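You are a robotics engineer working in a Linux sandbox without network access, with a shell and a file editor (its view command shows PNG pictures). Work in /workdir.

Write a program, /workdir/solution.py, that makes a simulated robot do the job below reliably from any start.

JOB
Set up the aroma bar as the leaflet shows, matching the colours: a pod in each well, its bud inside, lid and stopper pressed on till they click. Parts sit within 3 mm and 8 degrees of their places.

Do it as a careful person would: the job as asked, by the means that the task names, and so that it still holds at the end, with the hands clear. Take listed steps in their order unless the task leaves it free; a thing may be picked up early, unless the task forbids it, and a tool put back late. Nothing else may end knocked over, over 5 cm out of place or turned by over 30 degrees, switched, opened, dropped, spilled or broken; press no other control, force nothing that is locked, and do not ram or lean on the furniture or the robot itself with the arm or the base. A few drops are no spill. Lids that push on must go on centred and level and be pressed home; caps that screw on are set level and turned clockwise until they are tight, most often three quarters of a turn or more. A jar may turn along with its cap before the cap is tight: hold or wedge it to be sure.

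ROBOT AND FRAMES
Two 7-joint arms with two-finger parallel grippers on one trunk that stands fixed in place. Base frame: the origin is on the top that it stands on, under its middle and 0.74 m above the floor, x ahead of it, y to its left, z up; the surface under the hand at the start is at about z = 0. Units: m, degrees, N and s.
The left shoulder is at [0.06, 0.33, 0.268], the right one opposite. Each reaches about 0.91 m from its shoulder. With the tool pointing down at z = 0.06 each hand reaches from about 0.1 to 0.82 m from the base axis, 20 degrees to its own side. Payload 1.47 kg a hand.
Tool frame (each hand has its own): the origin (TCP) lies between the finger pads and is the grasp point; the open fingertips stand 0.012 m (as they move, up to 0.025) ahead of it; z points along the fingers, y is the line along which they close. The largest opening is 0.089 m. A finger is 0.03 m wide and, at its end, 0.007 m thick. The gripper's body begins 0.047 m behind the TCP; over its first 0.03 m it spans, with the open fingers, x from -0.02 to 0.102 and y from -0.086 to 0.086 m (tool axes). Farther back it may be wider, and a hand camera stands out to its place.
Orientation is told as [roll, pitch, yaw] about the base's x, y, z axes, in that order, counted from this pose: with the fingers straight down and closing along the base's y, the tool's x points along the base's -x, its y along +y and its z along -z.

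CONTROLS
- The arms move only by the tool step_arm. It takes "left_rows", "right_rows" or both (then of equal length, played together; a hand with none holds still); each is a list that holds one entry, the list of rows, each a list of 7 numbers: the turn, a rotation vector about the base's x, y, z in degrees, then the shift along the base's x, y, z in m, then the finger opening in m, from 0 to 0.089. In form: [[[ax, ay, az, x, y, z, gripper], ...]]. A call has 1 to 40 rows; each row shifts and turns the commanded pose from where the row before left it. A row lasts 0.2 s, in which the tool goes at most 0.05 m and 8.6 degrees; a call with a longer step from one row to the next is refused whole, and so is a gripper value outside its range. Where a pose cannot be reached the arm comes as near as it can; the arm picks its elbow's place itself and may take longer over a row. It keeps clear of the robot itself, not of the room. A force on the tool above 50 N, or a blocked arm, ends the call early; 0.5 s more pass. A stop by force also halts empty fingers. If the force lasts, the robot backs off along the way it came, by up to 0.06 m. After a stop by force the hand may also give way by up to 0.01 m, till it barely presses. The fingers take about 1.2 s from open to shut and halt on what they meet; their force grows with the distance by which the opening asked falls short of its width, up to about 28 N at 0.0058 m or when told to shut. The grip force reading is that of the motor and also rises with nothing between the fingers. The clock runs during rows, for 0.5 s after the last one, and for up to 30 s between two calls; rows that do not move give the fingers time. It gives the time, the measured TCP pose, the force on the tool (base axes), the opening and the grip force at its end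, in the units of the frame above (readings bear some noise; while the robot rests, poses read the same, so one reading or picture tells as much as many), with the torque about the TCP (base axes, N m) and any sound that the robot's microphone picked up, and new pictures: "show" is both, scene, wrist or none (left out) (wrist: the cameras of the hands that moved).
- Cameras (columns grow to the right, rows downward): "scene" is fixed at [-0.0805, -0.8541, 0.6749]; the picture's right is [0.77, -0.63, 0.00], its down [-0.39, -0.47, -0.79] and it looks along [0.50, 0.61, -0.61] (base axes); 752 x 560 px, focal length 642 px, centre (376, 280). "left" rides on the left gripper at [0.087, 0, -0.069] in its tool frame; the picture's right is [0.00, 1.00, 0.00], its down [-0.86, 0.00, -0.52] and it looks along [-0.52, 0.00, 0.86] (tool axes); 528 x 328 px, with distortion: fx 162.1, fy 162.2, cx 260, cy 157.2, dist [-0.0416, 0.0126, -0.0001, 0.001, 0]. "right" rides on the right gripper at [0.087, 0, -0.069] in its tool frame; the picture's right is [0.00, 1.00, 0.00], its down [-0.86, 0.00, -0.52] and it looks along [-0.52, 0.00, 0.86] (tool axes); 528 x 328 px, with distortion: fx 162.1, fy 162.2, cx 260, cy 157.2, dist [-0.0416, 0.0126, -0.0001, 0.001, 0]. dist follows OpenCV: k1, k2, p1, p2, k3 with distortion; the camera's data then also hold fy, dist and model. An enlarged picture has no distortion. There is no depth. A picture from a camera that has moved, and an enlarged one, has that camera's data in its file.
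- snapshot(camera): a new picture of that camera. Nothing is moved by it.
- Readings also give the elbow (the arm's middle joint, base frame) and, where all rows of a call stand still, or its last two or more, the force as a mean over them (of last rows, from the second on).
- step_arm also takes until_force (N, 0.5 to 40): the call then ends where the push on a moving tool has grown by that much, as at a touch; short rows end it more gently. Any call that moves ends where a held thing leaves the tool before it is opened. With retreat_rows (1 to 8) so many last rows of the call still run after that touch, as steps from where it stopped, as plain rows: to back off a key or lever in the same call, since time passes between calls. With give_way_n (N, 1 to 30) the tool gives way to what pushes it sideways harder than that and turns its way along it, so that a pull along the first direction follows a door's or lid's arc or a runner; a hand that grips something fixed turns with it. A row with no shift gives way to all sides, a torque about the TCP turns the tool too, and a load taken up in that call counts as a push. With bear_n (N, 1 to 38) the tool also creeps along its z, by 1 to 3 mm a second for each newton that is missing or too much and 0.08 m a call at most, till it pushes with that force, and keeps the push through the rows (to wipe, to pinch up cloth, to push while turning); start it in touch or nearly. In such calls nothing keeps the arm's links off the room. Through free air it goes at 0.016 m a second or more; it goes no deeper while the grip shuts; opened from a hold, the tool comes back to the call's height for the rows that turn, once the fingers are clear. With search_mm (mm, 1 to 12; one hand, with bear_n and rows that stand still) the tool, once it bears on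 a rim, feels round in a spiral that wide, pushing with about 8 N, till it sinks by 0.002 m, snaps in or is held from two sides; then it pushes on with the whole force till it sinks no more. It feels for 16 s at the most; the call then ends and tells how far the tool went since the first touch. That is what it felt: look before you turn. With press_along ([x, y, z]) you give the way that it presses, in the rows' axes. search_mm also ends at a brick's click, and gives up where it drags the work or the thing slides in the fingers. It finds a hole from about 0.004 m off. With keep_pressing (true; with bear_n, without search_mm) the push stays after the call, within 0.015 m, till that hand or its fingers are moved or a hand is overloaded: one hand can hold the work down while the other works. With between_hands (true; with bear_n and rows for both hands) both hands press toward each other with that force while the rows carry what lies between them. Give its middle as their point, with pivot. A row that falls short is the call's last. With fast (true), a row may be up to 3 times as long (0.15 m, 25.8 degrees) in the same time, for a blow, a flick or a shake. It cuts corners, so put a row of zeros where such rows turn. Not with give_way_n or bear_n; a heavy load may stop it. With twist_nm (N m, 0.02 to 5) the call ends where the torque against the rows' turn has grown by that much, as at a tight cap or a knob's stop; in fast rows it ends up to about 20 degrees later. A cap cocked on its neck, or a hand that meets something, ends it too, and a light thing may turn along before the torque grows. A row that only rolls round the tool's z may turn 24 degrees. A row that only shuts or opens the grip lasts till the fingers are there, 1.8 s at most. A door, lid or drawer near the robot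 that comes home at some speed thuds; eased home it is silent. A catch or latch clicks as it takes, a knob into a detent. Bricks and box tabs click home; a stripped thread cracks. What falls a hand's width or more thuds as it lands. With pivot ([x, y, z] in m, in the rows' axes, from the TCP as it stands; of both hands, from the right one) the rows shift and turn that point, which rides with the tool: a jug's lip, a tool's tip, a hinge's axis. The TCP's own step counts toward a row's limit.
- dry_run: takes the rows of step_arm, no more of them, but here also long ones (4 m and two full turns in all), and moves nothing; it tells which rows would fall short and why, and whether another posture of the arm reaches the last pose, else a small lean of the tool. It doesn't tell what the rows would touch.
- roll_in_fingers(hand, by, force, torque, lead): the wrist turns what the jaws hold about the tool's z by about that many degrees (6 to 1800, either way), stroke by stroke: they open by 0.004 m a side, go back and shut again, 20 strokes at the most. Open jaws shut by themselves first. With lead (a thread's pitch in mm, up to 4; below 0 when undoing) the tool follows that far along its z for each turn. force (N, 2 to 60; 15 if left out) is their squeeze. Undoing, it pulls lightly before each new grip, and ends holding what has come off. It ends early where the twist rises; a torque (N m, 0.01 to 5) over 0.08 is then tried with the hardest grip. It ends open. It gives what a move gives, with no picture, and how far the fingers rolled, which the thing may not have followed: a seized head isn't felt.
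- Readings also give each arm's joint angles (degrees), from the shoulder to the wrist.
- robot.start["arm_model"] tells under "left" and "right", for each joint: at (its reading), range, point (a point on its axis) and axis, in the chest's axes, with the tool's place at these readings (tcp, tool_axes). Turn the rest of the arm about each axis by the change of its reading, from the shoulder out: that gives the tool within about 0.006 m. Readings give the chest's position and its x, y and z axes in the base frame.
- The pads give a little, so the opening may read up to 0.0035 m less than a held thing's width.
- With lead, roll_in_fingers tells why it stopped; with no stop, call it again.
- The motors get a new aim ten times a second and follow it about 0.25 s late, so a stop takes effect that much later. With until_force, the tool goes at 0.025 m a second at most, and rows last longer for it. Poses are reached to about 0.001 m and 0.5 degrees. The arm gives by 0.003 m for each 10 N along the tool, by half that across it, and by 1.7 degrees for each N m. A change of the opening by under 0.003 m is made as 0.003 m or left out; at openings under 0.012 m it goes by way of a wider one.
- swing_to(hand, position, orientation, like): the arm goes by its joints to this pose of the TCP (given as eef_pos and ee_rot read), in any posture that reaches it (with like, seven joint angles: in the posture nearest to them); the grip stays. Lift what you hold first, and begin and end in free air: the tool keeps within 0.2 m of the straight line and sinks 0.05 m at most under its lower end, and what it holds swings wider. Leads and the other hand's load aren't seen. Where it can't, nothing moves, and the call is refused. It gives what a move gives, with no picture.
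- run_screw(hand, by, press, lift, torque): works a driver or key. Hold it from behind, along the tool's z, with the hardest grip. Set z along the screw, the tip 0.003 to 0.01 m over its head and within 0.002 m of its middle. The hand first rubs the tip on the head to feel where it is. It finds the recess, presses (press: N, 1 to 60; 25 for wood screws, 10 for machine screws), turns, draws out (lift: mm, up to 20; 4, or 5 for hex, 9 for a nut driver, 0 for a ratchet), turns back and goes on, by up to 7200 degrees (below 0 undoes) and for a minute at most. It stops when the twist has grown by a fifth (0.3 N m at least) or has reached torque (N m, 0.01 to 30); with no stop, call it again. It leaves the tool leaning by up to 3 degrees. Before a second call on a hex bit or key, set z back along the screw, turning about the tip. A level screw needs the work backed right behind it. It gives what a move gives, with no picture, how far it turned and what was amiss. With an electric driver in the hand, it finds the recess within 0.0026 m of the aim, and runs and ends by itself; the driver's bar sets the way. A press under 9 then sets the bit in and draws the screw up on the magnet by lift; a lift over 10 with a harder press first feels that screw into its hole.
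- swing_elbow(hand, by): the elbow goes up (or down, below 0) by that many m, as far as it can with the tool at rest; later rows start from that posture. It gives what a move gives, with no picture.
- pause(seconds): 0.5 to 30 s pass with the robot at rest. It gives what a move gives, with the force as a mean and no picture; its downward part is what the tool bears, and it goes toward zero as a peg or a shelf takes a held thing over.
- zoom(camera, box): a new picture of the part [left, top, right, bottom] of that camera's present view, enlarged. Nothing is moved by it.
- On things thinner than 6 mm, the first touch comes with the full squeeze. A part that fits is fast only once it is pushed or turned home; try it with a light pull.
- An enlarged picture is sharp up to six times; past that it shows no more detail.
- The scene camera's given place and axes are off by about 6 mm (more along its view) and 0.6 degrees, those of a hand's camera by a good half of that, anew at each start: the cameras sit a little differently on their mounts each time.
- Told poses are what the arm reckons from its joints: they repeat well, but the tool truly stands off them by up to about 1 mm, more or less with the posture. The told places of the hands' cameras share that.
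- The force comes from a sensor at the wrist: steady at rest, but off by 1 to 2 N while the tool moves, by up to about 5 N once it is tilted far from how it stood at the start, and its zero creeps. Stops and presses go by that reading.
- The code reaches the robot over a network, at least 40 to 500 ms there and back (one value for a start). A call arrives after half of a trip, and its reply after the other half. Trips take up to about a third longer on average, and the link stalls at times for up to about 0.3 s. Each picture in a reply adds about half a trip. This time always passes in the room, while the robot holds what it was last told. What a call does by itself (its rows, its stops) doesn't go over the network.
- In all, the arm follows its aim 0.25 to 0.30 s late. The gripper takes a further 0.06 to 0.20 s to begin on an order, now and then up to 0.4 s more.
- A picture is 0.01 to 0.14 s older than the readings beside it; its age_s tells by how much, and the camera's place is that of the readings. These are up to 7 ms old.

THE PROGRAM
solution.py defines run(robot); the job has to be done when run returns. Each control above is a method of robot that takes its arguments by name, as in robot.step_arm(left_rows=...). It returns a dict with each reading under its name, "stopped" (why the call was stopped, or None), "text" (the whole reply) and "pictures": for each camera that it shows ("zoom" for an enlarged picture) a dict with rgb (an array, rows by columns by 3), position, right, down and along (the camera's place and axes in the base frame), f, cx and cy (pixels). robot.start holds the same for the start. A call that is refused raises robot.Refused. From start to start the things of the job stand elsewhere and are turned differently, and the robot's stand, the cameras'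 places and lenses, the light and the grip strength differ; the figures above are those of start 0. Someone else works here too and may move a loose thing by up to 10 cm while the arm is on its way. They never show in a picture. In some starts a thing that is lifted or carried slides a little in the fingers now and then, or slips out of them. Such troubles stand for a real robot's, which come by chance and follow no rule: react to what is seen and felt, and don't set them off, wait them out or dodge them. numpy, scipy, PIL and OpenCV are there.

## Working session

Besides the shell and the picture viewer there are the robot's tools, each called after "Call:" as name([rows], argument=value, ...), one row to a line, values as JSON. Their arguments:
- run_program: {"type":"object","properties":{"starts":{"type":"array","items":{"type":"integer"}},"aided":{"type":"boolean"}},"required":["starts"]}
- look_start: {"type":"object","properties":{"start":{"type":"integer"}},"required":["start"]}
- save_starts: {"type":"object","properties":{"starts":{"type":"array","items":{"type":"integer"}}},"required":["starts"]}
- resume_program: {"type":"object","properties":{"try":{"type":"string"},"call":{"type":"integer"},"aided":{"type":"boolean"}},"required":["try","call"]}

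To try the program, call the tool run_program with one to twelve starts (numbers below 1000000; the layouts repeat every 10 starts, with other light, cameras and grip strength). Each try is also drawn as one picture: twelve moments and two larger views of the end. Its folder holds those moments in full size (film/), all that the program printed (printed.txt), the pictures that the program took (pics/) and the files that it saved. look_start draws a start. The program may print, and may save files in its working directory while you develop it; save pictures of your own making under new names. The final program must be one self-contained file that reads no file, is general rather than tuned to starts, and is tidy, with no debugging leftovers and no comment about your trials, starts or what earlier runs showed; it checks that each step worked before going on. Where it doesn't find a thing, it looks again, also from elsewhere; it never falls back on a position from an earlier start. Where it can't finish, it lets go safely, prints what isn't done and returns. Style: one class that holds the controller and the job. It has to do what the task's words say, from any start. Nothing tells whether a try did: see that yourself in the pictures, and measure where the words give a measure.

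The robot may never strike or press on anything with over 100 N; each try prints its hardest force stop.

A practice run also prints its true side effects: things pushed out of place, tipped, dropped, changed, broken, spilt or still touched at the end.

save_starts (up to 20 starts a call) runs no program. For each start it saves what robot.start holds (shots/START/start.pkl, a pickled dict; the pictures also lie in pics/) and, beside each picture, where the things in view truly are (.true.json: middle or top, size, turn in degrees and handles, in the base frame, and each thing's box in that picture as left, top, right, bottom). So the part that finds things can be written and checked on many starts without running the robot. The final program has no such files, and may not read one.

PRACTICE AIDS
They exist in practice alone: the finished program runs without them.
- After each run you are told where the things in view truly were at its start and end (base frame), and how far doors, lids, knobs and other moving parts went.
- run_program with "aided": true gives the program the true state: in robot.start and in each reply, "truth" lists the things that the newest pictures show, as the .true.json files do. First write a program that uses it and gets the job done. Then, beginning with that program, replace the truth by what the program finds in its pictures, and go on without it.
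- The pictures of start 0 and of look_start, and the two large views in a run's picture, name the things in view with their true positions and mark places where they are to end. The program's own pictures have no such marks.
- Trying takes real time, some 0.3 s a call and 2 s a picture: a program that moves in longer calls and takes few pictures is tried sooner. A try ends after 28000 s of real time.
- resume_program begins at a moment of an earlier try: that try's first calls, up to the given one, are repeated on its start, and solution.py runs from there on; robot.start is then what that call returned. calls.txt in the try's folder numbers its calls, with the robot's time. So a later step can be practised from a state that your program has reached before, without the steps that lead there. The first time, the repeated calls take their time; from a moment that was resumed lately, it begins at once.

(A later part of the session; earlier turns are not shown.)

Call:
run_program(starts=[70,71,72,73,74,75,77,78], aided=true)

```text
start 70: the program ran to its end; ended at 1662 s after 1112 calls; force stops 0; side effects: none; picture: runs/038_start70/film.png
truly, at the start (base frame, m): aroma plinth middle [0.259, -0.128, 0.014], turned -50.0 degrees; aroma pod middle [0.189, 0.075, 0.024], turned -90.0 degrees; sample bud middle [0.463, -0.154, 0.014], turned -7.0 degrees; aroma pod middle [0.579, 0.163, 0.024], turned 42.0 degrees; sample bud middle [0.457, -0.04, 0.014], turned 5.0 degrees; aroma pod middle [0.483, 0.161, 0.024], turned 82.0 degrees; sample bud middle [0.46, -0.097, 0.014], turned 17.0 degrees; pod lid middle [0.259, -0.542, 0.007], turned 14.0 degrees; pod stopper middle [0.28, -0.424, 0.011], turned 68.0 degrees; pod lid middle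 [0.322, -0.348, 0.007], turned 71.0 degrees; pod stopper middle [0.483, -0.553, 0.011], turned 145.0 degrees; pod lid middle [0.449, -0.453, 0.007], turned -104.0 degrees; pod stopper middle [0.446, -0.234, 0.011], turned 177.0 degrees; stopper block middle [0.455, -0.315, 0.008], turned -90.0 degrees; sample dish middle [0.459, -0.097, 0.006], turned -87.0 degrees; leaflet middle [0.641, -0.158, 0.133], turned -93.0 degrees
truly, at the end (base frame, m): aroma plinth middle [0.259, -0.127, 0.014], turned -50.0 degrees; aroma pod middle [0.208, -0.046, 0.042], turned -106.0 degrees; sample bud middle [0.206, -0.045, 0.044], turned -21.0 degrees; aroma pod middle [0.269, -0.119, 0.042], turned 42.0 degrees; sample bud middle [0.271, -0.119, 0.044], turned -155.0 degrees; aroma pod middle [0.33, -0.192, 0.042], turned 10.0 degrees; sample bud middle [0.331, -0.192, 0.044], turned -15.0 degrees; pod lid middle [0.208, -0.046, 0.067], turned 179.0 degrees; pod stopper middle [0.208, -0.046, 0.078], turned 143.0 degrees; pod lid middle [0.269, -0.119, 0.067], turned 144.0 degrees; pod stopper middle [0.269, -0.119, 0.078], turned -169.0 degrees; pod lid middle [0.33, -0.192, 0.067], turned -146.0 degrees; pod stopper middle [0.33, -0.192, 0.078], turned 48.0 degrees
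The aroma bar is set up.

start 71: the program ran to its end; ended at 688 s after 425 calls; force stops 0; side effects: none; picture: runs/038_start71/film.png
truly, at the start (base frame, m): aroma plinth middle [0.269, 0.285, 0.014], turned 42.0 degrees; aroma pod middle [0.729, 0.257, 0.024], turned -127.0 degrees; sample bud middle [0.444, 0.147, 0.014], turned -55.0 degrees; aroma pod middle [0.665, 0.399, 0.024], turned -102.0 degrees; sample bud middle [0.525, 0.227, 0.014], turned -43.0 degrees; aroma pod middle [0.438, 0.281, 0.024], turned -45.0 degrees; sample bud middle [0.485, 0.187, 0.014], turned -31.0 degrees; pod lid middle [0.194, 0.043, 0.007], turned -59.0 degrees; pod stopper middle [0.328, 0.127, 0.011], turned 152.0 degrees; pod lid middle [0.069, -0.116, 0.007], turned 71.0 degrees; pod stopper middle [0.122, 0.141, 0.011], turned 10.0 degrees; pod lid middle [0.193, -0.167, 0.007], turned 165.0 degrees; pod stopper middle [0.235, 0.107, 0.011], turned 66.0 degrees; leaflet middle [0.563, 0.004, 0.133], turned -136.0 degrees; sample dish middle [0.484, 0.187, 0.006], turned -135.0 degrees; stopper block middle [0.311, 0.021, 0.008], turned -135.0 degrees
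truly, at the end (base frame, m): aroma plinth middle [0.269, 0.285, 0.014], turned 42.0 degrees; aroma pod middle [0.192, 0.229, 0.042], turned 54.0 degrees; sample bud middle [0.191, 0.232, 0.044], turned -92.0 degrees; aroma pod middle [0.261, 0.293, 0.042], turned -72.0 degrees; sample bud middle [0.525, 0.227, 0.014], turned -43.0 degrees; aroma pod middle [0.331, 0.358, 0.042], turned -46.0 degrees; sample bud middle [0.502, 0.209, 0.014], turned -71.0 degrees; pod lid middle [0.194, 0.043, 0.007], turned -59.0 degrees; pod stopper middle [0.328, 0.127, 0.011], turned 152.0 degrees; pod lid middle [0.069, -0.116, 0.007], turned 71.0 degrees; pod stopper middle [0.122, 0.141, 0.011], turned 10.0 degrees; pod lid middle [0.193, -0.167, 0.007], turned 165.0 degrees; pod stopper middle [0.235, 0.107, 0.011], turned 66.0 degrees; sample dish middle [0.484, 0.187, 0.006], turned -135.0 degrees; leaflet middle [0.563, 0.004, 0.133], turned -136.0 degrees; stopper block middle [0.311, 0.021, 0.008], turned -135.0 degrees
ABORT SystemError('too many troubles')

start 72: the program ran to its end; ended at 1635 s after 1116 calls; force stops 0; side effects: none; picture: runs/038_start72/film.png
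truly, at the start (base frame, m): aroma plinth middle [0.284, -0.254, 0.014], turned 102.0 degrees; aroma pod middle [0.092, -0.146, 0.024], turned -145.0 degrees; sample bud middle [0.421, -0.075, 0.014], turned 42.0 degrees; aroma pod middle [0.293, 0.17, 0.024], turned -67.0 degrees; sample bud middle [0.331, -0.004, 0.014], turned 54.0 degrees; aroma pod middle [0.179, 0.088, 0.024], turned 101.0 degrees; sample bud middle [0.376, -0.04, 0.014], turned 66.0 degrees; pod lid middle [0.666, -0.517, 0.007], turned 82.0 degrees; pod stopper middle [0.466, -0.382, 0.011], turned -137.0 degrees; pod lid middle [0.594, -0.357, 0.007], turned 140.0 degrees; pod stopper middle [0.551, -0.286, 0.011], turned 112.0 degrees; pod lid middle [0.779, -0.249, 0.007], turned 17.0 degrees; pod stopper middle [0.607, -0.165, 0.011], turned 2.0 degrees; leaflet middle [0.601, 0.033, 0.133], turned -45.0 degrees; sample dish middle [0.376, -0.04, 0.006], turned -38.0 degrees; stopper block middle [0.545, -0.184, 0.008], turned -45.0 degrees
truly, at the end (base frame, m): aroma plinth middle [0.284, -0.254, 0.014], turned 102.0 degrees; aroma pod middle [0.294, -0.349, 0.042], turned -147.0 degrees; sample bud middle [0.294, -0.35, 0.044], turned 23.0 degrees; aroma pod middle [0.273, -0.255, 0.042], turned -171.0 degrees; sample bud middle [0.276, -0.259, 0.044], turned 57.0 degrees; aroma pod middle [0.252, -0.164, 0.042], turned 41.0 degrees; sample bud middle [0.305, -0.11, 0.038], turned -111.0 degrees; pod lid middle [0.294, -0.349, 0.067], turned 23.0 degrees; pod stopper middle [0.294, -0.349, 0.078], turned -166.0 degrees; pod lid middle [0.273, -0.255, 0.067], turned 111.0 degrees; pod stopper middle [0.273, -0.255, 0.078], turned 82.0 degrees; pod lid middle [0.779, -0.249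, 0.007], turned 17.0 degrees; pod stopper middle [0.607, -0.165, 0.011], turned 2.0 degrees; vape box middle [0.007, 0.658, 0.011], turned -11.0 degrees
Not done: violet bud, violet lid, violet stopper.

start 73: the program ran to its end; ended at 1453 s after 980 calls; force stops 0; side effects: none; picture: runs/038_start73/film.png
truly, at the start (base frame, m): aroma plinth middle [0.248, -0.205, 0.014], turned 75.0 degrees; aroma pod middle [0.189, -0.001, 0.024], turned 105.0 degrees; sample bud middle [0.378, -0.021, 0.014], turned 31.0 degrees; aroma pod middle [0.09, 0.105, 0.024], turned 149.0 degrees; sample bud middle [0.304, 0.065, 0.014], turned 43.0 degrees; aroma pod middle [0.336, 0.215, 0.024], turned -77.0 degrees; sample bud middle [0.341, 0.022, 0.014], turned 55.0 degrees; pod lid middle [0.566, -0.501, 0.007], turned -120.0 degrees; pod stopper middle [0.757, -0.366, 0.011], turned 103.0 degrees; pod lid middle [0.766, -0.186, 0.007], turned -140.0 degrees; pod stopper middle [0.431, -0.077, 0.011], turned 165.0 degrees; pod lid middle [0.416, -0.366, 0.007], turned -153.0 degrees; pod stopper middle [0.564, -0.401, 0.011], turned 29.0 degrees; leaflet middle [0.593, 0.042, 0.133], turned -45.0 degrees; sample dish middle [0.34, 0.021, 0.006], turned -49.0 degrees; stopper block middle [0.545, -0.184, 0.008], turned -45.0 degrees
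truly, at the end (base frame, m): aroma plinth middle [0.248, -0.205, 0.014], turned 75.0 degrees; aroma pod middle [0.212, -0.294, 0.042], turned 39.0 degrees; sample bud middle [0.244, -0.249, 0.038], turned 6.0 degrees; aroma pod middle [0.237, -0.202, 0.042], turned 102.0 degrees; sample bud middle [0.236, -0.205, 0.044], turned -17.0 degrees; aroma pod middle [0.262, -0.11, 0.042], turned -32.0 degrees; sample bud middle [0.262, -0.114, 0.044], turned -20.0 degrees; pod lid middle [0.566, -0.501, 0.007], turned -120.0 degrees; pod stopper middle [0.757, -0.366, 0.011], turned 103.0 degrees; pod lid middle [0.237, -0.202, 0.067], turned 22.0 degrees; pod stopper middle [0.237, -0.202, 0.078], turned 120.0 degrees; pod lid middle [0.262, -0.11, 0.067], turned -48.0 degrees; pod stopper middle [0.264, -0.096, 0.084], turned -3.0 degrees; vape box middle [0.007, 0.658, 0.011], turned -11.0 degrees
ABORT SystemError('too many troubles')

start 74: the program ran to its end; ended at 1714 s after 1051 calls; force stops 0; side effects: none; picture: runs/038_start74/film.png
truly, at the start (base frame, m): aroma plinth middle [0.307, -0.314, 0.014], turned 28.0 degrees; aroma pod middle [0.194, -0.02, 0.024], turned 56.0 degrees; sample bud middle [0.404, -0.075, 0.014], turned 28.0 degrees; aroma pod middle [0.188, -0.194, 0.024], turned 175.0 degrees; sample bud middle [0.333, 0.015, 0.014], turned 40.0 degrees; aroma pod middle [0.28, 0.126, 0.024], turned -60.0 degrees; sample bud middle [0.369, -0.03, 0.014], turned 52.0 degrees; pod lid middle [0.72, -0.304, 0.007], turned -152.0 degrees; pod stopper middle [0.461, -0.192, 0.011], turned -30.0 degrees; pod lid middle [0.492, -0.369, 0.007], turned -45.0 degrees; pod stopper middle [0.522, -0.248, 0.011], turned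 -173.0 degrees; pod lid middle [0.627, -0.387, 0.007], turned -24.0 degrees; pod stopper middle [0.562, -0.358, 0.011], turned -73.0 degrees; leaflet middle [0.596, 0.024, 0.133], turned -49.0 degrees; sample dish middle [0.368, -0.03, 0.006], turned -52.0 degrees; stopper block middle [0.545, -0.184, 0.008], turned -45.0 degrees
truly, at the end (base frame, m): aroma plinth middle [0.307, -0.314, 0.014], turned 28.0 degrees; aroma pod middle [0.218, -0.349, 0.042], turned -63.0 degrees; sample bud middle [0.246, -0.306, 0.038], turned -89.0 degrees; aroma pod middle [0.302, -0.304, 0.042], turned 175.0 degrees; sample bud middle [0.301, -0.303, 0.044], turned -158.0 degrees; aroma pod middle [0.386, -0.26, 0.042], turned 104.0 degrees; sample bud middle [0.384, -0.257, 0.044], turned 146.0 degrees; pod lid middle [0.72, -0.304, 0.007], turned -152.0 degrees; pod stopper middle [0.461, -0.192, 0.011], turned -30.0 degrees; pod lid middle [0.302, -0.304, 0.067], turned 0.0 degrees; pod stopper middle [0.302, -0.304, 0.078], turned 156.0 degrees; pod lid middle [0.386, -0.26, 0.067], turned 20.0 degrees; pod stopper middle [0.386, -0.26, 0.078], turned -91.0 degrees
Not done: green bud, green lid, green stopper.

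start 75: the program ran to its end; ended at 1411 s after 959 calls; force stops 0; side effects: none; picture: runs/038_start75/film.png
truly, at the start (base frame, m): aroma plinth middle [0.295, 0.126, 0.014], turned -139.0 degrees; aroma pod middle [0.482, 0.363, 0.024], turned -97.0 degrees; sample bud middle [0.426, 0.03, 0.014], turned -53.0 degrees; aroma pod middle [0.702, 0.239, 0.024], turned -129.0 degrees; sample bud middle [0.503, 0.114, 0.014], turned -41.0 degrees; aroma pod middle [0.593, 0.248, 0.024], turned -38.0 degrees; sample bud middle [0.465, 0.072, 0.014], turned -29.0 degrees; pod lid middle [-0.01, -0.111, 0.007], turned 158.0 degrees; pod stopper middle [0.166, 0.144, 0.011], turned -117.0 degrees; pod lid middle [0.151, -0.107, 0.007], turned 44.0 degrees; pod stopper middle [0.178, -0.022, 0.011], turned -157.0 degrees; pod lid middle [0.225, -0.214, 0.007], turned -40.0 degrees; pod stopper middle [0.168, -0.181, 0.011], turned 72.0 degrees; leaflet middle [0.575, -0.057, 0.133], turned -133.0 degrees; stopper block middle [0.311, -0.049, 0.008], turned -135.0 degrees; sample dish middle [0.464, 0.072, 0.006], turned -133.0 degrees
truly, at the end (base frame, m): aroma plinth middle [0.295, 0.126, 0.014], turned -139.0 degrees; aroma pod middle [0.375, 0.179, 0.042], turned -112.0 degrees; sample bud middle [0.373, 0.177, 0.044], turned -33.0 degrees; aroma pod middle [0.303, 0.116, 0.042], turned 126.0 degrees; sample bud middle [0.3, 0.111, 0.044], turned -33.0 degrees; aroma pod middle [0.231, 0.055, 0.042], turned -127.0 degrees; sample bud middle [0.229, 0.052, 0.044], turned -3.0 degrees; pod lid middle [0.375, 0.179, 0.067], turned 127.0 degrees; pod stopper middle [0.375, 0.179, 0.078], turned -128.0 degrees; pod lid middle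 [0.303, 0.116, 0.067], turned 74.0 degrees; pod stopper middle [0.287, 0.105, 0.085], turned 170.0 degrees; pod lid middle [0.231, 0.055, 0.067], turned -69.0 degrees; pod stopper middle [0.231, 0.055, 0.078], turned 27.0 degrees
Not done: orange stopper.

start 77: the program ran to its end; ended at 1875 s after 945 calls; force stops 0; side effects: none; picture: runs/038_start77/film.png
truly, at the start (base frame, m): aroma plinth middle [0.349, 0.359, 0.014], turned 51.0 degrees; aroma pod middle [0.683, 0.385, 0.024], turned -48.0 degrees; sample bud middle [0.397, 0.141, 0.014], turned -52.0 degrees; aroma pod middle [0.505, 0.329, 0.024], turned -147.0 degrees; sample bud middle [0.474, 0.225, 0.014], turned -40.0 degrees; aroma pod middle [0.567, 0.507, 0.024], turned -54.0 degrees; sample bud middle [0.436, 0.183, 0.014], turned -28.0 degrees; pod lid middle [0.091, 0.114, 0.007], turned -177.0 degrees; pod stopper middle [0.386, 0.04, 0.011], turned -125.0 degrees; pod lid middle [0.24, -0.155, 0.007], turned 44.0 degrees; pod stopper middle [0.243, 0.175, 0.011], turned 131.0 degrees; pod lid middle [0.354, -0.094, 0.007], turned -96.0 degrees; pod stopper middle [0.394, 0.256, 0.011], turned -81.0 degrees; leaflet middle [0.593, 0.062, 0.133], turned -133.0 degrees; sample dish middle [0.435, 0.184, 0.006], turned -132.0 degrees; stopper block middle [0.311, 0.021, 0.008], turned -135.0 degrees
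truly, at the end (base frame, m): aroma plinth middle [0.349, 0.359, 0.014], turned 51.0 degrees; aroma pod middle [0.281, 0.293, 0.042], turned -123.0 degrees; sample bud middle [0.284, 0.291, 0.044], turned -65.0 degrees; aroma pod middle [0.341, 0.366, 0.042], turned -117.0 degrees; sample bud middle [0.342, 0.369, 0.044], turned -116.0 degrees; aroma pod middle [0.4, 0.441, 0.042], turned -23.0 degrees; sample bud middle [0.405, 0.438, 0.043], turned 48.0 degrees; pod lid middle [0.281, 0.293, 0.067], turned -165.0 degrees; pod stopper middle [0.281, 0.293, 0.078], turned -65.0 degrees; pod lid middle [0.341, 0.366, 0.067], turned 89.0 degrees; pod stopper middle [0.341, 0.366, 0.078], turned 131.0 degrees; pod lid middle [0.4, 0.441, 0.067], turned -19.0 degrees; pod stopper middle [0.407, 0.395, 0.039], turned -64.0 degrees
Not done: violet stopper.

start 78: the program ran to its end; ended at 1031 s after 657 calls; force stops 0; side effects: none; picture: runs/038_start78/film.png
truly, at the start (base frame, m): aroma plinth middle [0.253, -0.114, 0.014], turned -54.0 degrees; aroma pod middle [0.092, 0.039, 0.024], turned -36.0 degrees; sample bud middle [0.317, 0.035, 0.014], turned 33.0 degrees; aroma pod middle [0.331, 0.277, 0.024], turned 97.0 degrees; sample bud middle [0.239, 0.118, 0.014], turned 45.0 degrees; aroma pod middle [0.097, 0.199, 0.024], turned 148.0 degrees; sample bud middle [0.278, 0.077, 0.014], turned 57.0 degrees; pod lid middle [0.536, -0.396, 0.007], turned 159.0 degrees; pod stopper middle [0.409, -0.011, 0.011], turned 71.0 degrees; pod lid middle [0.43, -0.252, 0.007], turned -35.0 degrees; pod stopper middle [0.498, -0.299, 0.011], turned -12.0 degrees; pod lid middle [0.604, -0.283, 0.007], turned 139.0 degrees; pod stopper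 middle [0.328, -0.393, 0.011], turned 162.0 degrees; leaflet middle [0.534, 0.062, 0.133], turned -43.0 degrees; sample dish middle [0.277, 0.076, 0.006], turned -47.0 degrees; stopper block middle [0.474, -0.113, 0.008], turned -45.0 degrees
truly, at the end (base frame, m): aroma plinth middle [0.253, -0.114, 0.014], turned -54.0 degrees; aroma pod middle [0.207, -0.03, 0.042], turned -36.0 degrees; sample bud middle [0.416, 0.014, 0.01], turned -143.0 degrees; aroma pod middle [0.263, -0.107, 0.042], turned 156.0 degrees; sample bud middle [0.267, -0.109, 0.044], turned 80.0 degrees; aroma pod middle [0.32, -0.183, 0.042], turned -110.0 degrees; sample bud middle [0.318, -0.183, 0.044], turned -84.0 degrees; pod lid middle [0.536, -0.396, 0.007], turned 159.0 degrees; pod stopper middle [0.409, -0.011, 0.011], turned 71.0 degrees; pod lid middle [0.263, -0.107, 0.067], turned -21.0 degrees; pod stopper middle [0.263, -0.107, 0.078], turned 63.0 degrees; pod lid middle [0.32, -0.183, 0.067], turned -161.0 degrees; pod stopper middle [0.32, -0.183, 0.078], turned -3.0 degrees; flower tin middle [0.184, 0.481, 0.023], turned -80.0 degrees
Not done: green bud, green lid, green stopper.
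```

```bash
cd /workdir && wc -l core.py && sed -n 1,520p core.py
```

```text
1546 core.py
"""Sets up the aroma bar: pods into the wells, then buds, lids and stoppers, colour by colour.

Everything is found in the hand cameras' pictures. Each part is looked at, moved and looked at
again until it is seen in its place; lids and stoppers must also have been heard to click.
Units: m, degrees, N. A part's pose is its middle and its axis of symmetry.
"""
import re
from contextlib import suppress
from itertools import combinations, product
from types import SimpleNamespace as Record

import cv2
import numpy as np
from scipy.ndimage import gaussian_filter
from scipy.spatial.transform import Rotation

HANDS = {"left": 1, "right": -1}
UP = np.array([0.0, 0.0, 1.0])
TOOL_DOWN = np.diag([-1.0, 1.0, -1.0])
YAWS = np.arange(0.0, 360.0, 15.0)
FULL_OPENING = 0.089
FINGER_HALF_WIDTH, FINGER_THICKNESS = 0.015, 0.007
HIGH = 0.38
JOINT_SPREAD = np.array([20] * 6 + [50])  # how far postures may differ and still count as alike
TABLE = np.array([(0.4, 0.0), (0.5, 0.7)])  # middle and half sizes of the area that is searched
# Poses for waiting and for looking the table over: bearing from the shoulder, reach and pitch.
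PARKED = (70, 0.42, 0)
LOOKOUTS = ((-80, 0.36, 0), (-50, 0.46, 0), (-22, 0.32, 0), (-12, 0.56, 10), (15, 0.52, 5), (32, 0.32, 0), PARKED)

# The plinth: where each colour's well lies along it, and the heights of its top and of a pod's rim.
WELLS = {"green": -0.095, "orange": 0.0, "violet": 0.095}
WELL_Y, LABEL_Y, LABEL_HALF = 0.012, -0.040, (0.036, 0.012)
PLINTH_TOP, POD_RIM = 0.028, 0.066
BUD_ROOM = 0.0595  # a bud that is seen to reach higher would be squashed by the lid
BUD_GRIP, BUD_FORCE = 0.021, 0.35  # the opening that holds a whole bud without denting it, and the least force of that

# Half sizes of the flat things; the leaflet's half width, the length of its face and its lean.
SLABS = {"plinth": (0.150, 0.058, 0.014), "block": (0.070, 0.025, 0.008), "dish": (0.100, 0.040, 0.0055)}
DISH_FLOOR = 0.004
LEAFLET_HALF, LEAFLET_FACE, LEAFLET_LEAN = 0.21, 0.297, 27.0

# The parts, in the leaflet's order. outline: (radius, height) profiles of the coloured pieces;
# wall: the stretch of the axis where the pads can hold; tilt and seat: the axis's angle from the
# vertical and the middle's height when in place; reach: how far the fingertips may then stand
# below the middle; proud: the most that it stands above its seat once it has found its way in.
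KINDS = {
    "pod": Record(radius=0.028, half=0.024, wall=(-0.022, 0.016), tilt=0, seat=0.042, reach=0.008, proud=0.0085,
                  outline=[[(0.0265, -0.024), (0.028, -0.0225), (0.028, -0.009)]]),
    "bud": Record(radius=0.010, half=0.018, wall=(-0.010, 0.010), tilt=90, seat=0.043, reach=0.007, proud=0.003,
                  outline=[[(0.003, -0.018), (0.008, -0.011), (0.008, 0.011), (0.003, 0.018)]]),
    "lid": Record(radius=0.029, half=0.007, wall=(-0.007, 0.0055), tilt=0, seat=0.067, reach=0.005, proud=0.004,
                  outline=[[(0.029, -0.007), (0.029, 0.0055), (0.0275, 0.007)]]),
    "stopper": Record(radius=0.010, half=0.0105, wall=(-0.0035, 0.0085), tilt=0, seat=0.0775, reach=0.003, proud=0.004,
                      outline=[[(0.010, -0.0035), (0.010, 0.0085), (0.008, 0.0105)],
                               [(0.0045, -0.0105), (0.0055, -0.009), (0.0055, -0.0035)]]),
}
POD_GLASS, POD_BORE = [(0.028, -0.009), (0.028, 0.017), (0.026, 0.024)], 0.0225
WELL_FLOOR = [(0.027, -0.022)]  # from the middle of a pod in the well
LID_WINDOW, LID_UNDERSIDE = 0.0205, -0.001
CLICKING = ("lid", "stopper")
LOOK_ALIKES = {"pod": "lid", "lid": "pod", "bud": "stopper", "stopper": "bud"}

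# Hue, its half width and the weight of the saturation for each colour layer of a picture.
HUES = {"green": (98, 28, 0.9), "orange": (12, 17, 0.8), "violet": (268, 36, 1.0), "wood": (37, 11, 0.8),
        "green bud": (84, 24, 0.9), "orange bud": (27, 9, 0.7), "violet bud": (278, 34, 1.0)}
# How far to each side of an expected outline its edge is sought, round by round.
SPANS = (0.006, 0.004, 0.002, 0.0015)


class AromaBar:
    """The controller and the job."""

    def __init__(self, robot):
        self.robot = robot
        self.troubles = (RuntimeError, robot.Refused)
        self.state = dict(robot.start)
        self.arms, self.lenses = {}, {}
        for hand in HANDS:
            arm = {key: np.array(value, float) for key, value in robot.start["arm_model"][hand].items()}
            for key in ("point", "tcp"):
                arm[key] = arm[key] + robot.start["chest position"]
            self.arms[hand] = Record(**arm)
            picture = robot.start["pictures"][hand]
            tcp, frame = self.tool_pose(hand)
            self.lenses[hand] = Record(
                place=frame.T @ (picture["position"] - tcp), axes=frame.T @ self.picture_axes(picture),
                f=picture["f"], middle=np.array([picture["cx"], picture["cy"]]),
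                size=np.array(picture["rgb"].shape[1::-1]), radial=picture.get("dist", (0, 0))[:2])
        self.parked = {hand: self.parked_solids(hand) for hand in HANDS}
        self.mount_error = {hand: np.zeros(6) for hand in HANDS}
        self.gains = {hand: np.ones(3, np.float32) for hand in HANDS}
        self.calibrated = set()
        self.aim = {hand: self.tool_pose(hand)[0] for hand in HANDS}
        self.opening = {hand: FULL_OPENING for hand in HANDS}
        self.hand = None
        self.held = None
        self.clicked = False
        self.shunned = {hand: [] for hand in HANDS}
        self.flats = {}
        self.clutter = []
        self.table = None
        self.parts = [Record(kind=kind, colour=colour, shape=shape, name=f"{colour} {kind}",
                             layer=f"{colour} bud" if kind == "bud" else colour,
                             pose=None, leads=[], missed_at=[], handled=False, placed=False)
                      for kind, shape in KINDS.items() for colour in WELLS]

    # ---------------------------------------------------------------- geometry

    @staticmethod
    def turn(axis, degrees):
        """Rotation matrix (or a stack of them) about a unit axis."""
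        return Rotation.from_rotvec(np.multiply.outer(np.radians(degrees), axis)).as_matrix()

    @staticmethod
    def unit(vector):
        return vector / np.maximum(np.linalg.norm(vector, axis=-1, keepdims=True), 1e-12)

    @staticmethod
    def apart(one, other):
        """Distance between two points, as seen from above."""
        return np.hypot(*(one[:2] - other[:2]))

    @staticmethod
    def tilt_of(axis):
        return np.degrees(np.arccos(np.clip(axis[..., 2], -1, 1)))

    @staticmethod
    def heading_of(vector):
        return np.degrees(np.arctan2(vector[..., 1], vector[..., 0]))

    @staticmethod
    def tip_length(opening):
        """How far the fingertips stand ahead of the TCP; the linkage swings them along an arc."""
        return np.sqrt(0.0547 ** 2 - (0.035 - (FULL_OPENING - opening) / 2) ** 2) - 0.030

    @staticmethod
    def rings(profile, count=40):
        """Points of the circles (radius, height) about the z axis."""
        angle = np.linspace(0, 2 * np.pi, count, endpoint=False)
        return np.vstack([np.c_[r * np.cos(angle), r * np.sin(angle), np.full(count, z)] for r, z in profile])

    def frame_of(self, axis):
        """A frame whose z is this axis and whose y is level."""
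        return self.turn(UP, self.heading_of(axis)) @ self.turn([0, 1, 0], self.tilt_of(axis))

    def tool_frame(self, yaw, pitch=0.0):
        """The tool pointing down, pitched about its closing line (above 0 lifts the camera)."""
        return self.turn(UP, yaw) @ TOOL_DOWN @ self.turn([0, 1, 0], pitch)

    def rest_height(self, part, axis):
        """Height of a part's middle over what it lies on."""
        shape = part.shape
        if part.kind in CLICKING:
            profile = sum(shape.outline, [])
        else:
            profile = [(shape.radius, -shape.half), (shape.radius, shape.half)]
        return max(r * np.hypot(*axis[:2]) - z * axis[2] for r, z in profile)

    def on_flat(self, name, local):
        """A point given in the frame of the plinth, dish, block or leaflet, in the base frame."""
        x, y, yaw = self.flats[name]
        return self.turn(UP, yaw) @ np.asarray(local, float) + [x, y, 0]

    def in_flat(self, name, point):
        x, y, yaw = self.flats[name]
        return (point - [x, y, 0]) @ self.turn(UP, yaw)

    def seat_of(self, part):
        """The pose that a part is to end in."""
        centre = self.on_flat("plinth", [WELLS[part.colour], WELL_Y, part.shape.seat])
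        lengthwise = self.turn(UP, self.flats["plinth"][2])[:, 0]
        return Record(centre=centre, axis=lengthwise if part.shape.tilt else UP)

    def sibling(self, part, kind):
        """The part of this kind that has the same colour."""
        return next(other for other in self.parts if (other.kind, other.colour) == (kind, part.colour))

    # ---------------------------------------------------------------- the arms and the room

    def chain(self, hand, joints):
        """Points and axes of the joints, TCP and tool frame for each row of joint angles."""
        arm = self.arms[hand]
        frame, shift = np.tile(np.eye(3), (len(joints), 1, 1)), np.zeros((len(joints), 3))
        points, axes = [], []
        for point, axis, angles in zip(arm.point, arm.axis, (joints - arm.at).T):
            points.append(frame @ point + shift)
            axes.append(frame @ axis)
            frame = frame @ self.turn(axis, angles)
            shift = points[-1] - frame @ point
        return np.stack(points, 1), np.stack(axes, 1), frame @ arm.tcp + shift, frame @ arm.tool_axes.T

    def postures(self, hand, tcps, frames):
        """Elbow-up joint angles for tool poses, and how awkward each is (infinite: out of reach)."""
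        arm = self.arms[hand]
        joints = np.tile([0.0, 0.0, 0.0, 115.0, 0.0, 65.0, 0.0], (len(tcps), 1))
        joints[:, 0] = self.heading_of(tcps - 0.25 * frames[:, :, 2] - arm.point[0]) * arm.axis[0, 2]
        free = [0, 1, 3, 4, 5]
        for _ in range(16):
            points, axes, tcp, frame = self.chain(hand, joints)
            along = frame[:, :, 2]
            slopes = np.concatenate([np.cross(axes, tcp[:, None] - points),
                                     0.3 * np.cross(axes, along[:, None])], 2)[:, free]
            miss = np.concatenate([tcps - tcp, 0.3 * (frames[:, :, 2] - along)], 1)
            if np.abs(miss).max() < 1e-4:
                break
            step = np.linalg.solve(slopes @ slopes.transpose(0, 2, 1) + 1e-4 * np.eye(5),
                                   slopes @ miss[..., None])[..., 0]
            joints[:, free] += np.degrees(step / np.maximum(1, np.abs(step).max(1, keepdims=True) / 0.35))
        now, wanted = frame[:, :, 0], frames[:, :, 0]
        joints[:, 6] = np.degrees(np.arctan2((np.cross(now, wanted) * axes[:, 6]).sum(1), (now * wanted).sum(1)))
        room = np.minimum(joints - arm.range[:, 0], arm.range[:, 1] - joints).min(1) - 3
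        room = np.minimum(room, np.minimum(joints[:, 3] - 45, joints[:, 5] - 12))
        reached = (np.linalg.norm(miss, axis=1) < 0.001) & (room > 0)
        return joints, np.where(reached, np.maximum(0, 1 - room / 10), np.inf)

    def arm_balls(self, hand, joints):
        """Balls (middles, radii) that cover the links from the shoulder to the wrist."""
        points, axes, _, _ = self.chain(hand, joints)
        shoulder, elbow, wrist = points[:, 1], points[:, 3], points[:, 5]
        upper = self.unit(points[:, 2] - shoulder)
        fore = axes[:, 4] * np.sign(((elbow - wrist) * axes[:, 4]).sum(1, keepdims=True))
        middles = [shoulder + 0.07 * axes[:, 1] + s * upper for s in (0.0, 0.06, 0.12)]
        middles += [shoulder + s * upper for s in (0.14, 0.21, 0.28)]
        middles += [elbow + s * axes[:, 3] for s in (-0.06, 0.0, 0.06)]
        middles += [wrist + s * axes[:, 5] + t * fore for s in (-0.055, 0.0, 0.055) for t in (0.0, 0.07)]
        middles += [wrist + s * fore for s in (0.14, 0.21)]
        return np.stack(middles, 1), np.array([0.055] * 9 + [0.048] * 8)

    def hand_balls(self, opening):
        """Balls (x, y, z, radius) in the tool frame that cover the fingers, gripper and camera."""
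        tip, pad = self.tip_length(opening), opening / 2
        side = [(x, pad + 0.0035, tip - 0.0045, 0.005) for x in (-0.011, -0.004, 0.004, 0.011)]
        side += [(x, pad + 0.0035, tip - back, 0.005) for x in (-0.011, 0.011) for back in (0.012, 0.021, 0.03)]
        side += [(0, pad + 0.006, tip - back, 0.009) for back in (0.018, 0.03)]
        side += [(x, pad + 0.007, tip - 0.045, 0.011) for x in (-0.008, 0.008)]
        side += [(0, pad + 0.022, tip - 0.06, 0.016), (0, pad + 0.032, tip - 0.075, 0.016),
                 (0, 0.028, -0.07, 0.03), (0, 0.018, -0.1, 0.04)]
        body = [(0, 0, z, 0.05) for z in (-0.14, -0.18, -0.22, -0.255)]
        body += [(0, 0, -0.07, 0.03), (-0.043, 0, -0.105, 0.028), (0.06, 0, -0.105, 0.02), (0.094, 0, -0.08, 0.029)]
        return np.array(side + [(x, -y, z, r) for x, y, z, r in side] + body)

    def part_balls(self, part, pose):
        """Balls (x, y, z, radius) that cover a part."""
        radius, half = part.shape.radius - 0.005, part.shape.half - 0.005
        middles = self.rings([(radius, -half), (radius, half)], 10) @ self.frame_of(pose.axis).T + pose.centre
        return np.c_[middles, np.full(len(middles), 0.007)]

    def solids(self, without=None):
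        """The things on the table as (middle, frame, half sizes); two half sizes mean a cylinder."""
        found = [(np.append(spot, 0.024), np.eye(3), (0.036, 0.024)) for spot in self.clutter]
        for name, (_, _, yaw) in self.flats.items():
            frame = self.turn(UP, yaw)
            if name == "leaflet":
                lean = self.turn([1, 0, 0], 90 - LEAFLET_LEAN)
                middle = self.on_flat(name, lean @ [0, LEAFLET_FACE / 2, -0.05])
                found.append((middle, frame @ lean, (LEAFLET_HALF + 0.005, LEAFLET_FACE / 2 + 0.01, 0.055)))
            elif name == "dish":
                x, y, z = SLABS[name]
                found.append((self.on_flat(name, [0, 0, 0]), frame, (x, y, DISH_FLOOR)))
                for side in (-1, 1):
                    found.append((self.on_flat(name, [side * (x - 0.003), 0, z]), frame, (0.003, y, z)))
                    found.append((self.on_flat(name, [0, side * (y - 0.003), z]), frame, (x, 0.003, z)))
            else:
                found.append((self.on_flat(name, [0, 0, SLABS[name][2]]), frame, SLABS[name]))
        for part in self.parts:
            pose = self.seat_of(part) if part.placed else part.pose
            if pose and part is not without:
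                found.append((pose.centre, self.frame_of(pose.axis), (part.shape.radius, part.shape.half)))
        return found

    def robot_solids(self):
        """The trunk's foot, plate and mast, and the arms' columns."""
        level, mast = np.eye(3), self.turn([0, 1, 0], -15)
        found = [(np.array([-0.005, 0, 0.04]), level, (0.055, 0.04)),
                 (np.array([-0.02, 0, 0.088]), level, (0.095, 0.028, 0.011)),
                 (0.1 * UP + 0.4 * mast[:, 2], mast, (0.025, 0.4))]
        for arm in self.arms.values():
            x, y, _ = arm.point[0]
            found += [(np.array([x, y, 0.16]), level, (0.055, 0.16)), (np.array([x, y, 0]), level, (0.066, 0.012))]
        return found

    def parked_solids(self, hand):
        """The room that an arm needs while it is parked, with a margin."""
        tcp, frame = self.outward_pose(hand, *PARKED)
        middles, radii = self.arm_balls(hand, self.postures(hand, tcp[None], frame[None])[0])
        found = [(middle, np.eye(3), (radius, 0.8 * radius)) for middle, radius in zip(middles[0], radii + 0.04)]
        return found + [(self.arms[hand].point[0] * [1, 1, 0.5], np.eye(3), (0.1, 0.18))]

    @staticmethod
    def distance(points, solids):
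        """Distance from each point to the nearest solid, below 0 inside it."""
        nearest = np.full(points.shape[:-1], np.inf)
        for middle, frame, half in solids:
            local = np.abs((points - middle) @ frame)
            if len(half) == 2:
                local = np.stack([np.hypot(local[..., 0], local[..., 1]), local[..., 2]], -1)
            over = local - half
            nearest = np.minimum(nearest, np.linalg.norm(np.maximum(over, 0), axis=-1) + np.minimum(over.max(-1), 0))
        return nearest

    def clearance(self, hand, joints, tcps, frames, balls, without=None):
        """The least gap between the arm, with these balls at its tool, and everything else.

        The robot keeps well away from itself, so its own parts count with a margin.
        """
        things = self.solids(without) + next(self.parked[other] for other in HANDS if other != hand)
        tool, sizes = tcps[:, None] + balls[:, :3] @ frames.transpose(0, 2, 1), balls[:, 3]
        body = sizes > 0.012
        links, radii = self.arm_balls(hand, joints)
        to_shoulder = np.linalg.norm(tool[:, :, None] - links[:, None, :6], axis=3) - radii[:6]
        return np.concatenate([self.distance(tool, things) - sizes,
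                               self.distance(tool, self.robot_solids()) - sizes - 0.015 * body,
                               to_shoulder.min(2) - sizes - 0.035,
                               (tool[..., 2] - sizes)[:, sizes > 0.01],
                               self.distance(links, things + self.robot_solids()[:3]) - radii,
                               links[..., 2] - radii], 1).min(1)

    def best_choice(self, hand, stages, start=None, extra=0.0):
        """The cheapest of several ways to pass through some stages, or None.

        A stage is (TCPs, tool frames, opening, the part that may be touched), one pose a choice.
        """
        cost = np.zeros(len(stages[0][0])) + extra
        if start is None:
            start = self.joints(hand)
            cost += 0.0 if hand == self.hand else 0.6
        for tcps, frames, opening, without in stages:
            joints, strain = self.postures(hand, tcps, frames)
            gap = self.clearance(hand, joints, tcps, frames, self.hand_balls(opening), without)
            cost += strain + np.where(gap > 0, 2 * np.maximum(0, 1 - gap / 0.015), np.inf)
            cost += np.abs(joints - start).max(1) / 240
            for posture in self.shunned[hand]:
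                cost += 2 * np.exp(-(np.abs((joints - posture) / JOINT_SPREAD).max(1)) ** 2)
            start = joints
            if not np.isfinite(cost).any():
                return None
        best = int(np.argmin(cost))
        return Record(hand=hand, index=best, cost=cost[best], joints=joints[best],
                      poses=[(tcps[best], frames[best]) for tcps, frames, _, _ in stages])

    @staticmethod
    def cheapest(choices):
        return min(filter(None, choices), key=lambda choice: choice.cost, default=None)

    def safe_height(self):
        """The height above which fingers and loads pass over all but the leaflet."""
        tops = [part.shape.seat + part.shape.half for part in self.parts if part.placed]
        return max(tops + [0.05]) + 0.012

    # ---------------------------------------------------------------- moving

    def tool_pose(self, hand):
        turned = Rotation.from_euler("xyz", self.state[f"{hand}_ee_rot"], degrees=True).as_matrix()
        return np.array(self.state[f"{hand}_eef_pos"]), turned @ TOOL_DOWN

    def joints(self, hand):
        return np.array(self.state[f"{hand}_joint angles"])

    def reading(self, name):
        return np.array(self.state[f"{self.hand}_{name}"])

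    def take_reply(self, reply, target):
        """Keeps a move's readings, raises if the load is lost, and tells why the move ended early."""
        self.state.update(reply)
        for sound in re.findall("snap|click|pop", str(reply.get("heard"))):
            self.clicked = sound != "pop"
        ended = reply["stopped"] or ("out of reach" if "out of reach" in reply["text"] else "")
        self.aim[self.hand] = self.reading("eef_pos") if ended else np.array(target, float)
        if self.held and not self.holds(self.held.part):
            part, self.held = self.held.part, None
            part.pose = Record(centre=np.append(self.reading("eef_pos")[:2], part.shape.half), axis=UP)
            raise RuntimeError("it slipped out of the fingers")
        return ended

    def holds(self, part):
        """Whether a part is between the fingers; the light grip on a bud may have to be seen instead of felt."""
        if part.kind != "bud":
            return self.reading("width") > self.opening[self.hand] + 0.003
        if self.reading("grip_force") > BUD_FORCE:
            return True
        tcp, frame = self.tool_pose(self.hand)
        gap = tcp + self.rings([(0.003, self.tip_length(BUD_GRIP) - 0.002)], 12) @ frame.T
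        return np.nanmean(self.sample(self.look(gap.mean(0), 0.03), part.layer, gap)) > 0.12

    def set_opening(self, opening):
        self.opening[self.hand] = opening = float(np.clip(opening, 0, FULL_OPENING))
        reply = self.robot.step_arm(**{f"{self.hand}_rows": [[[0, 0, 0, 0, 0, 0, opening]]]})
        self.take_reply(reply, self.aim[self.hand])

    def shift(self, target, stride=0.02, **stops):
        """Moves the tool straight to a point and tells why it ended early, if it did."""
        for _ in range(3):
            way = target - self.aim[self.hand]
            count = int(np.clip(np.ceil(np.linalg.norm(way) / stride), 1, 40))
            rows = [[0, 0, 0, *(way / count).tolist(), self.opening[self.hand]]] * count
            ended = self.take_reply(self.robot.step_arm(**{f"{self.hand}_rows": [rows]}, **stops), target)
            if "left the tool" not in ended:
                break
        return ended

    def swing(self, tcp, frame, joints):
        orientation = Rotation.from_matrix(frame @ TOOL_DOWN).as_euler("xyz", degrees=True)
        for _ in range(3):
            reply = self.robot.swing_to(hand=self.hand, position=tcp.tolist(),
                                        orientation=orientation.tolist(), like=joints.tolist())
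            ended = self.take_reply(reply, tcp)
            if "left the tool" not in ended:
                break
        if ended:
            raise RuntimeError(f"the arm was stopped on its way ({ended})")

    def load_balls(self):
        """The balls of the hand as it is now, with what it holds."""
        balls = self.hand_balls(max(self.opening[self.hand], float(self.reading("width"))))
        return np.vstack([balls, self.part_balls(self.held.part, self.held)]) if self.held else balls

    def lifted(self, tcps, frames, balls, least=0.0):
        """The TCPs raised until all the balls are at a safe height, and by at least so much."""
        lowest = (tcps[..., 2:] + frames[..., 2, :] @ balls[:, :3].T - balls[:, 3]).min(-1)
        return tcps + np.multiply.outer(np.maximum(self.safe_height() - lowest, least), UP)

    def rise(self, least=0.0):
        tcp, frame = self.aim[self.hand], self.tool_pose(self.hand)[1]
        target = self.lifted(tcp, frame, self.load_balls(), least)
        if target[2] > tcp[2] + 0.002:
            self.shift(target)

    def leg(self, start, end):
        """Short joint swings, at an even climb, from one (TCP, frame, joints) to another; None if blocked."""
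        count = int(np.ceil(max(np.linalg.norm(end[0] - start[0]) / 0.3, abs(end[2][0] - start[2][0]) / 60, 1)))
        stops = [end]
        if count > 1:
            _, _, tcps, frames = self.chain(self.hand, np.linspace(start[2], end[2], count + 1)[1:-1])
            tcps[:, 2] = np.linspace(start[0][2], end[0][2], count + 1)[1:-1]
            joints, strain = self.postures(self.hand, tcps, frames)
            if not np.isfinite(strain).all():
                return None
            stops = list(zip(tcps, frames, joints)) + stops
        corners = [start[2]] + [stop[2] for stop in stops]
        path = np.vstack([np.linspace(a, b, int(np.abs(b - a).max() / 2.5) + 3) for a, b in zip(corners, corners[1:])])
        _, _, tcps, frames = self.chain(self.hand, path)
        balls = self.load_balls()
        gap = self.clearance(self.hand, path, tcps, frames, balls, self.held and self.held.part)
        too_low = (self.lifted(tcps, frames, balls) - tcps)[:, 2]
        clear = gap.min() > min(0.008, gap[0] - 0.003, max(gap[-1], 0) - 0.003)
        return stops if clear and too_low.max() < max(too_low[0], too_low[-1]) + 0.008 else None

    def detours(self, tcp, frame):
        """Free poses (TCP, frame, joints) above a pose, at other reaches and toward the front, to go round things."""
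        foot = self.arms[self.hand].point[0] * [1, 1, 0]
        outward = self.unit((tcp - foot) * [1, 1, 0])
        level = self.tool_frame(self.heading_of(frame[:, 1]) - 90)
        poses = []
        for swung, reach in product((0, 20, 50), (self.apart(tcp, foot), 0.225, 0.3, 0.42, 0.6)):
            turned = self.turn(UP, -swung * np.sign(outward[1]))
            for height, held in ((tcp[2] + 0.005, frame), (tcp[2] + 0.05, frame), (0.2, level), (HIGH, level)):
                poses.append((foot + turned @ outward * reach + height * UP, turned @ held))
        tcps, frames = map(np.array, zip(*poses))
        joints, strain = self.postures(self.hand, tcps, frames)
        gap = self.clearance(self.hand, joints, tcps, frames, self.load_balls(), self.held and self.held.part)
        return [pose for pose, free in zip(zip(tcps, frames, joints), np.isfinite(strain) & (gap > 0.005)) if free]

    def route(self, start, end):
        """The stops of the shortest clear way from one (TCP, frame, joints) to another."""
        if direct := self.leg(start, end):
            return direct
        nodes = [start, end] + self.detours(*start[:2]) + self.detours(*end[:2])
        tcps = np.array([node[0] for node in nodes]) * [1, 1, 2]
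        lengths = 0.05 + np.linalg.norm(tcps - tcps[:, None], axis=2)
        ways, untried = {0: []}, np.full(lengths.shape, np.inf)
        untried[0, 2:] = lengths[0, 2:]
        while 1 not in ways and np.isfinite(untried).any():
            before, index = np.unravel_index(np.argmin(untried + lengths[1]), untried.shape)
            if stops := self.leg(nodes[before], nodes[index]):
                ways[index] = ways[before] + stops
                untried[index] = untried[before, index] + lengths[index]
                untried[:, list(ways)] = np.inf
            untried[before, index] = np.inf
        if 1 not in ways:
            raise RuntimeError("there is no clear way for the arm")
        return ways[1]

    def travel(self, tcp, frame):
        """Takes the working hand to a pose in free air; a pose that it fails to get to is shunned from then on."""
        self.rise()
        end = (tcp, frame, self.postures(self.hand, tcp[None], frame[None])[0][0])
        try:
            for stop in self.route((*self.tool_pose(self.hand), self.joints(self.hand)), end):
                self.swing(*stop)
        except self.troubles:
            self.shunned[self.hand].append(end[2])
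            raise

    def outward_pose(self, hand, bearing, reach, pitch):
        """A high pose of a hand, camera outward; bearings count toward the arm's own side."""
        bearing *= HANDS[hand]
        tcp = self.arms[hand].point[0] * [1, 1, 0] + self.turn(UP, bearing) @ [reach, 0, HIGH]
        return tcp, self.tool_frame(bearing + 180, pitch)

    def park(self):
        self.travel(*self.outward_pose(self.hand, *PARKED))

    def use(self, hand):
        """Makes this the working hand, once the other is out of its way."""
        if self.hand not in (None, hand):
            self.park()
        self.hand = hand

    # ---------------------------------------------------------------- pictures

    @staticmethod
    def picture_axes(picture):
        return np.column_stack([picture["right"], picture["down"], picture["along"]])

    def look(self, point=None, radius=None):
        """An enlarged picture of the surroundings of a point, or of all that lies ahead of the fingers."""
        lens = self.lenses[self.hand]
        if point is None:
            half = lens.size / 3
            middle = np.array([lens.size[0] / 2, 0])
```

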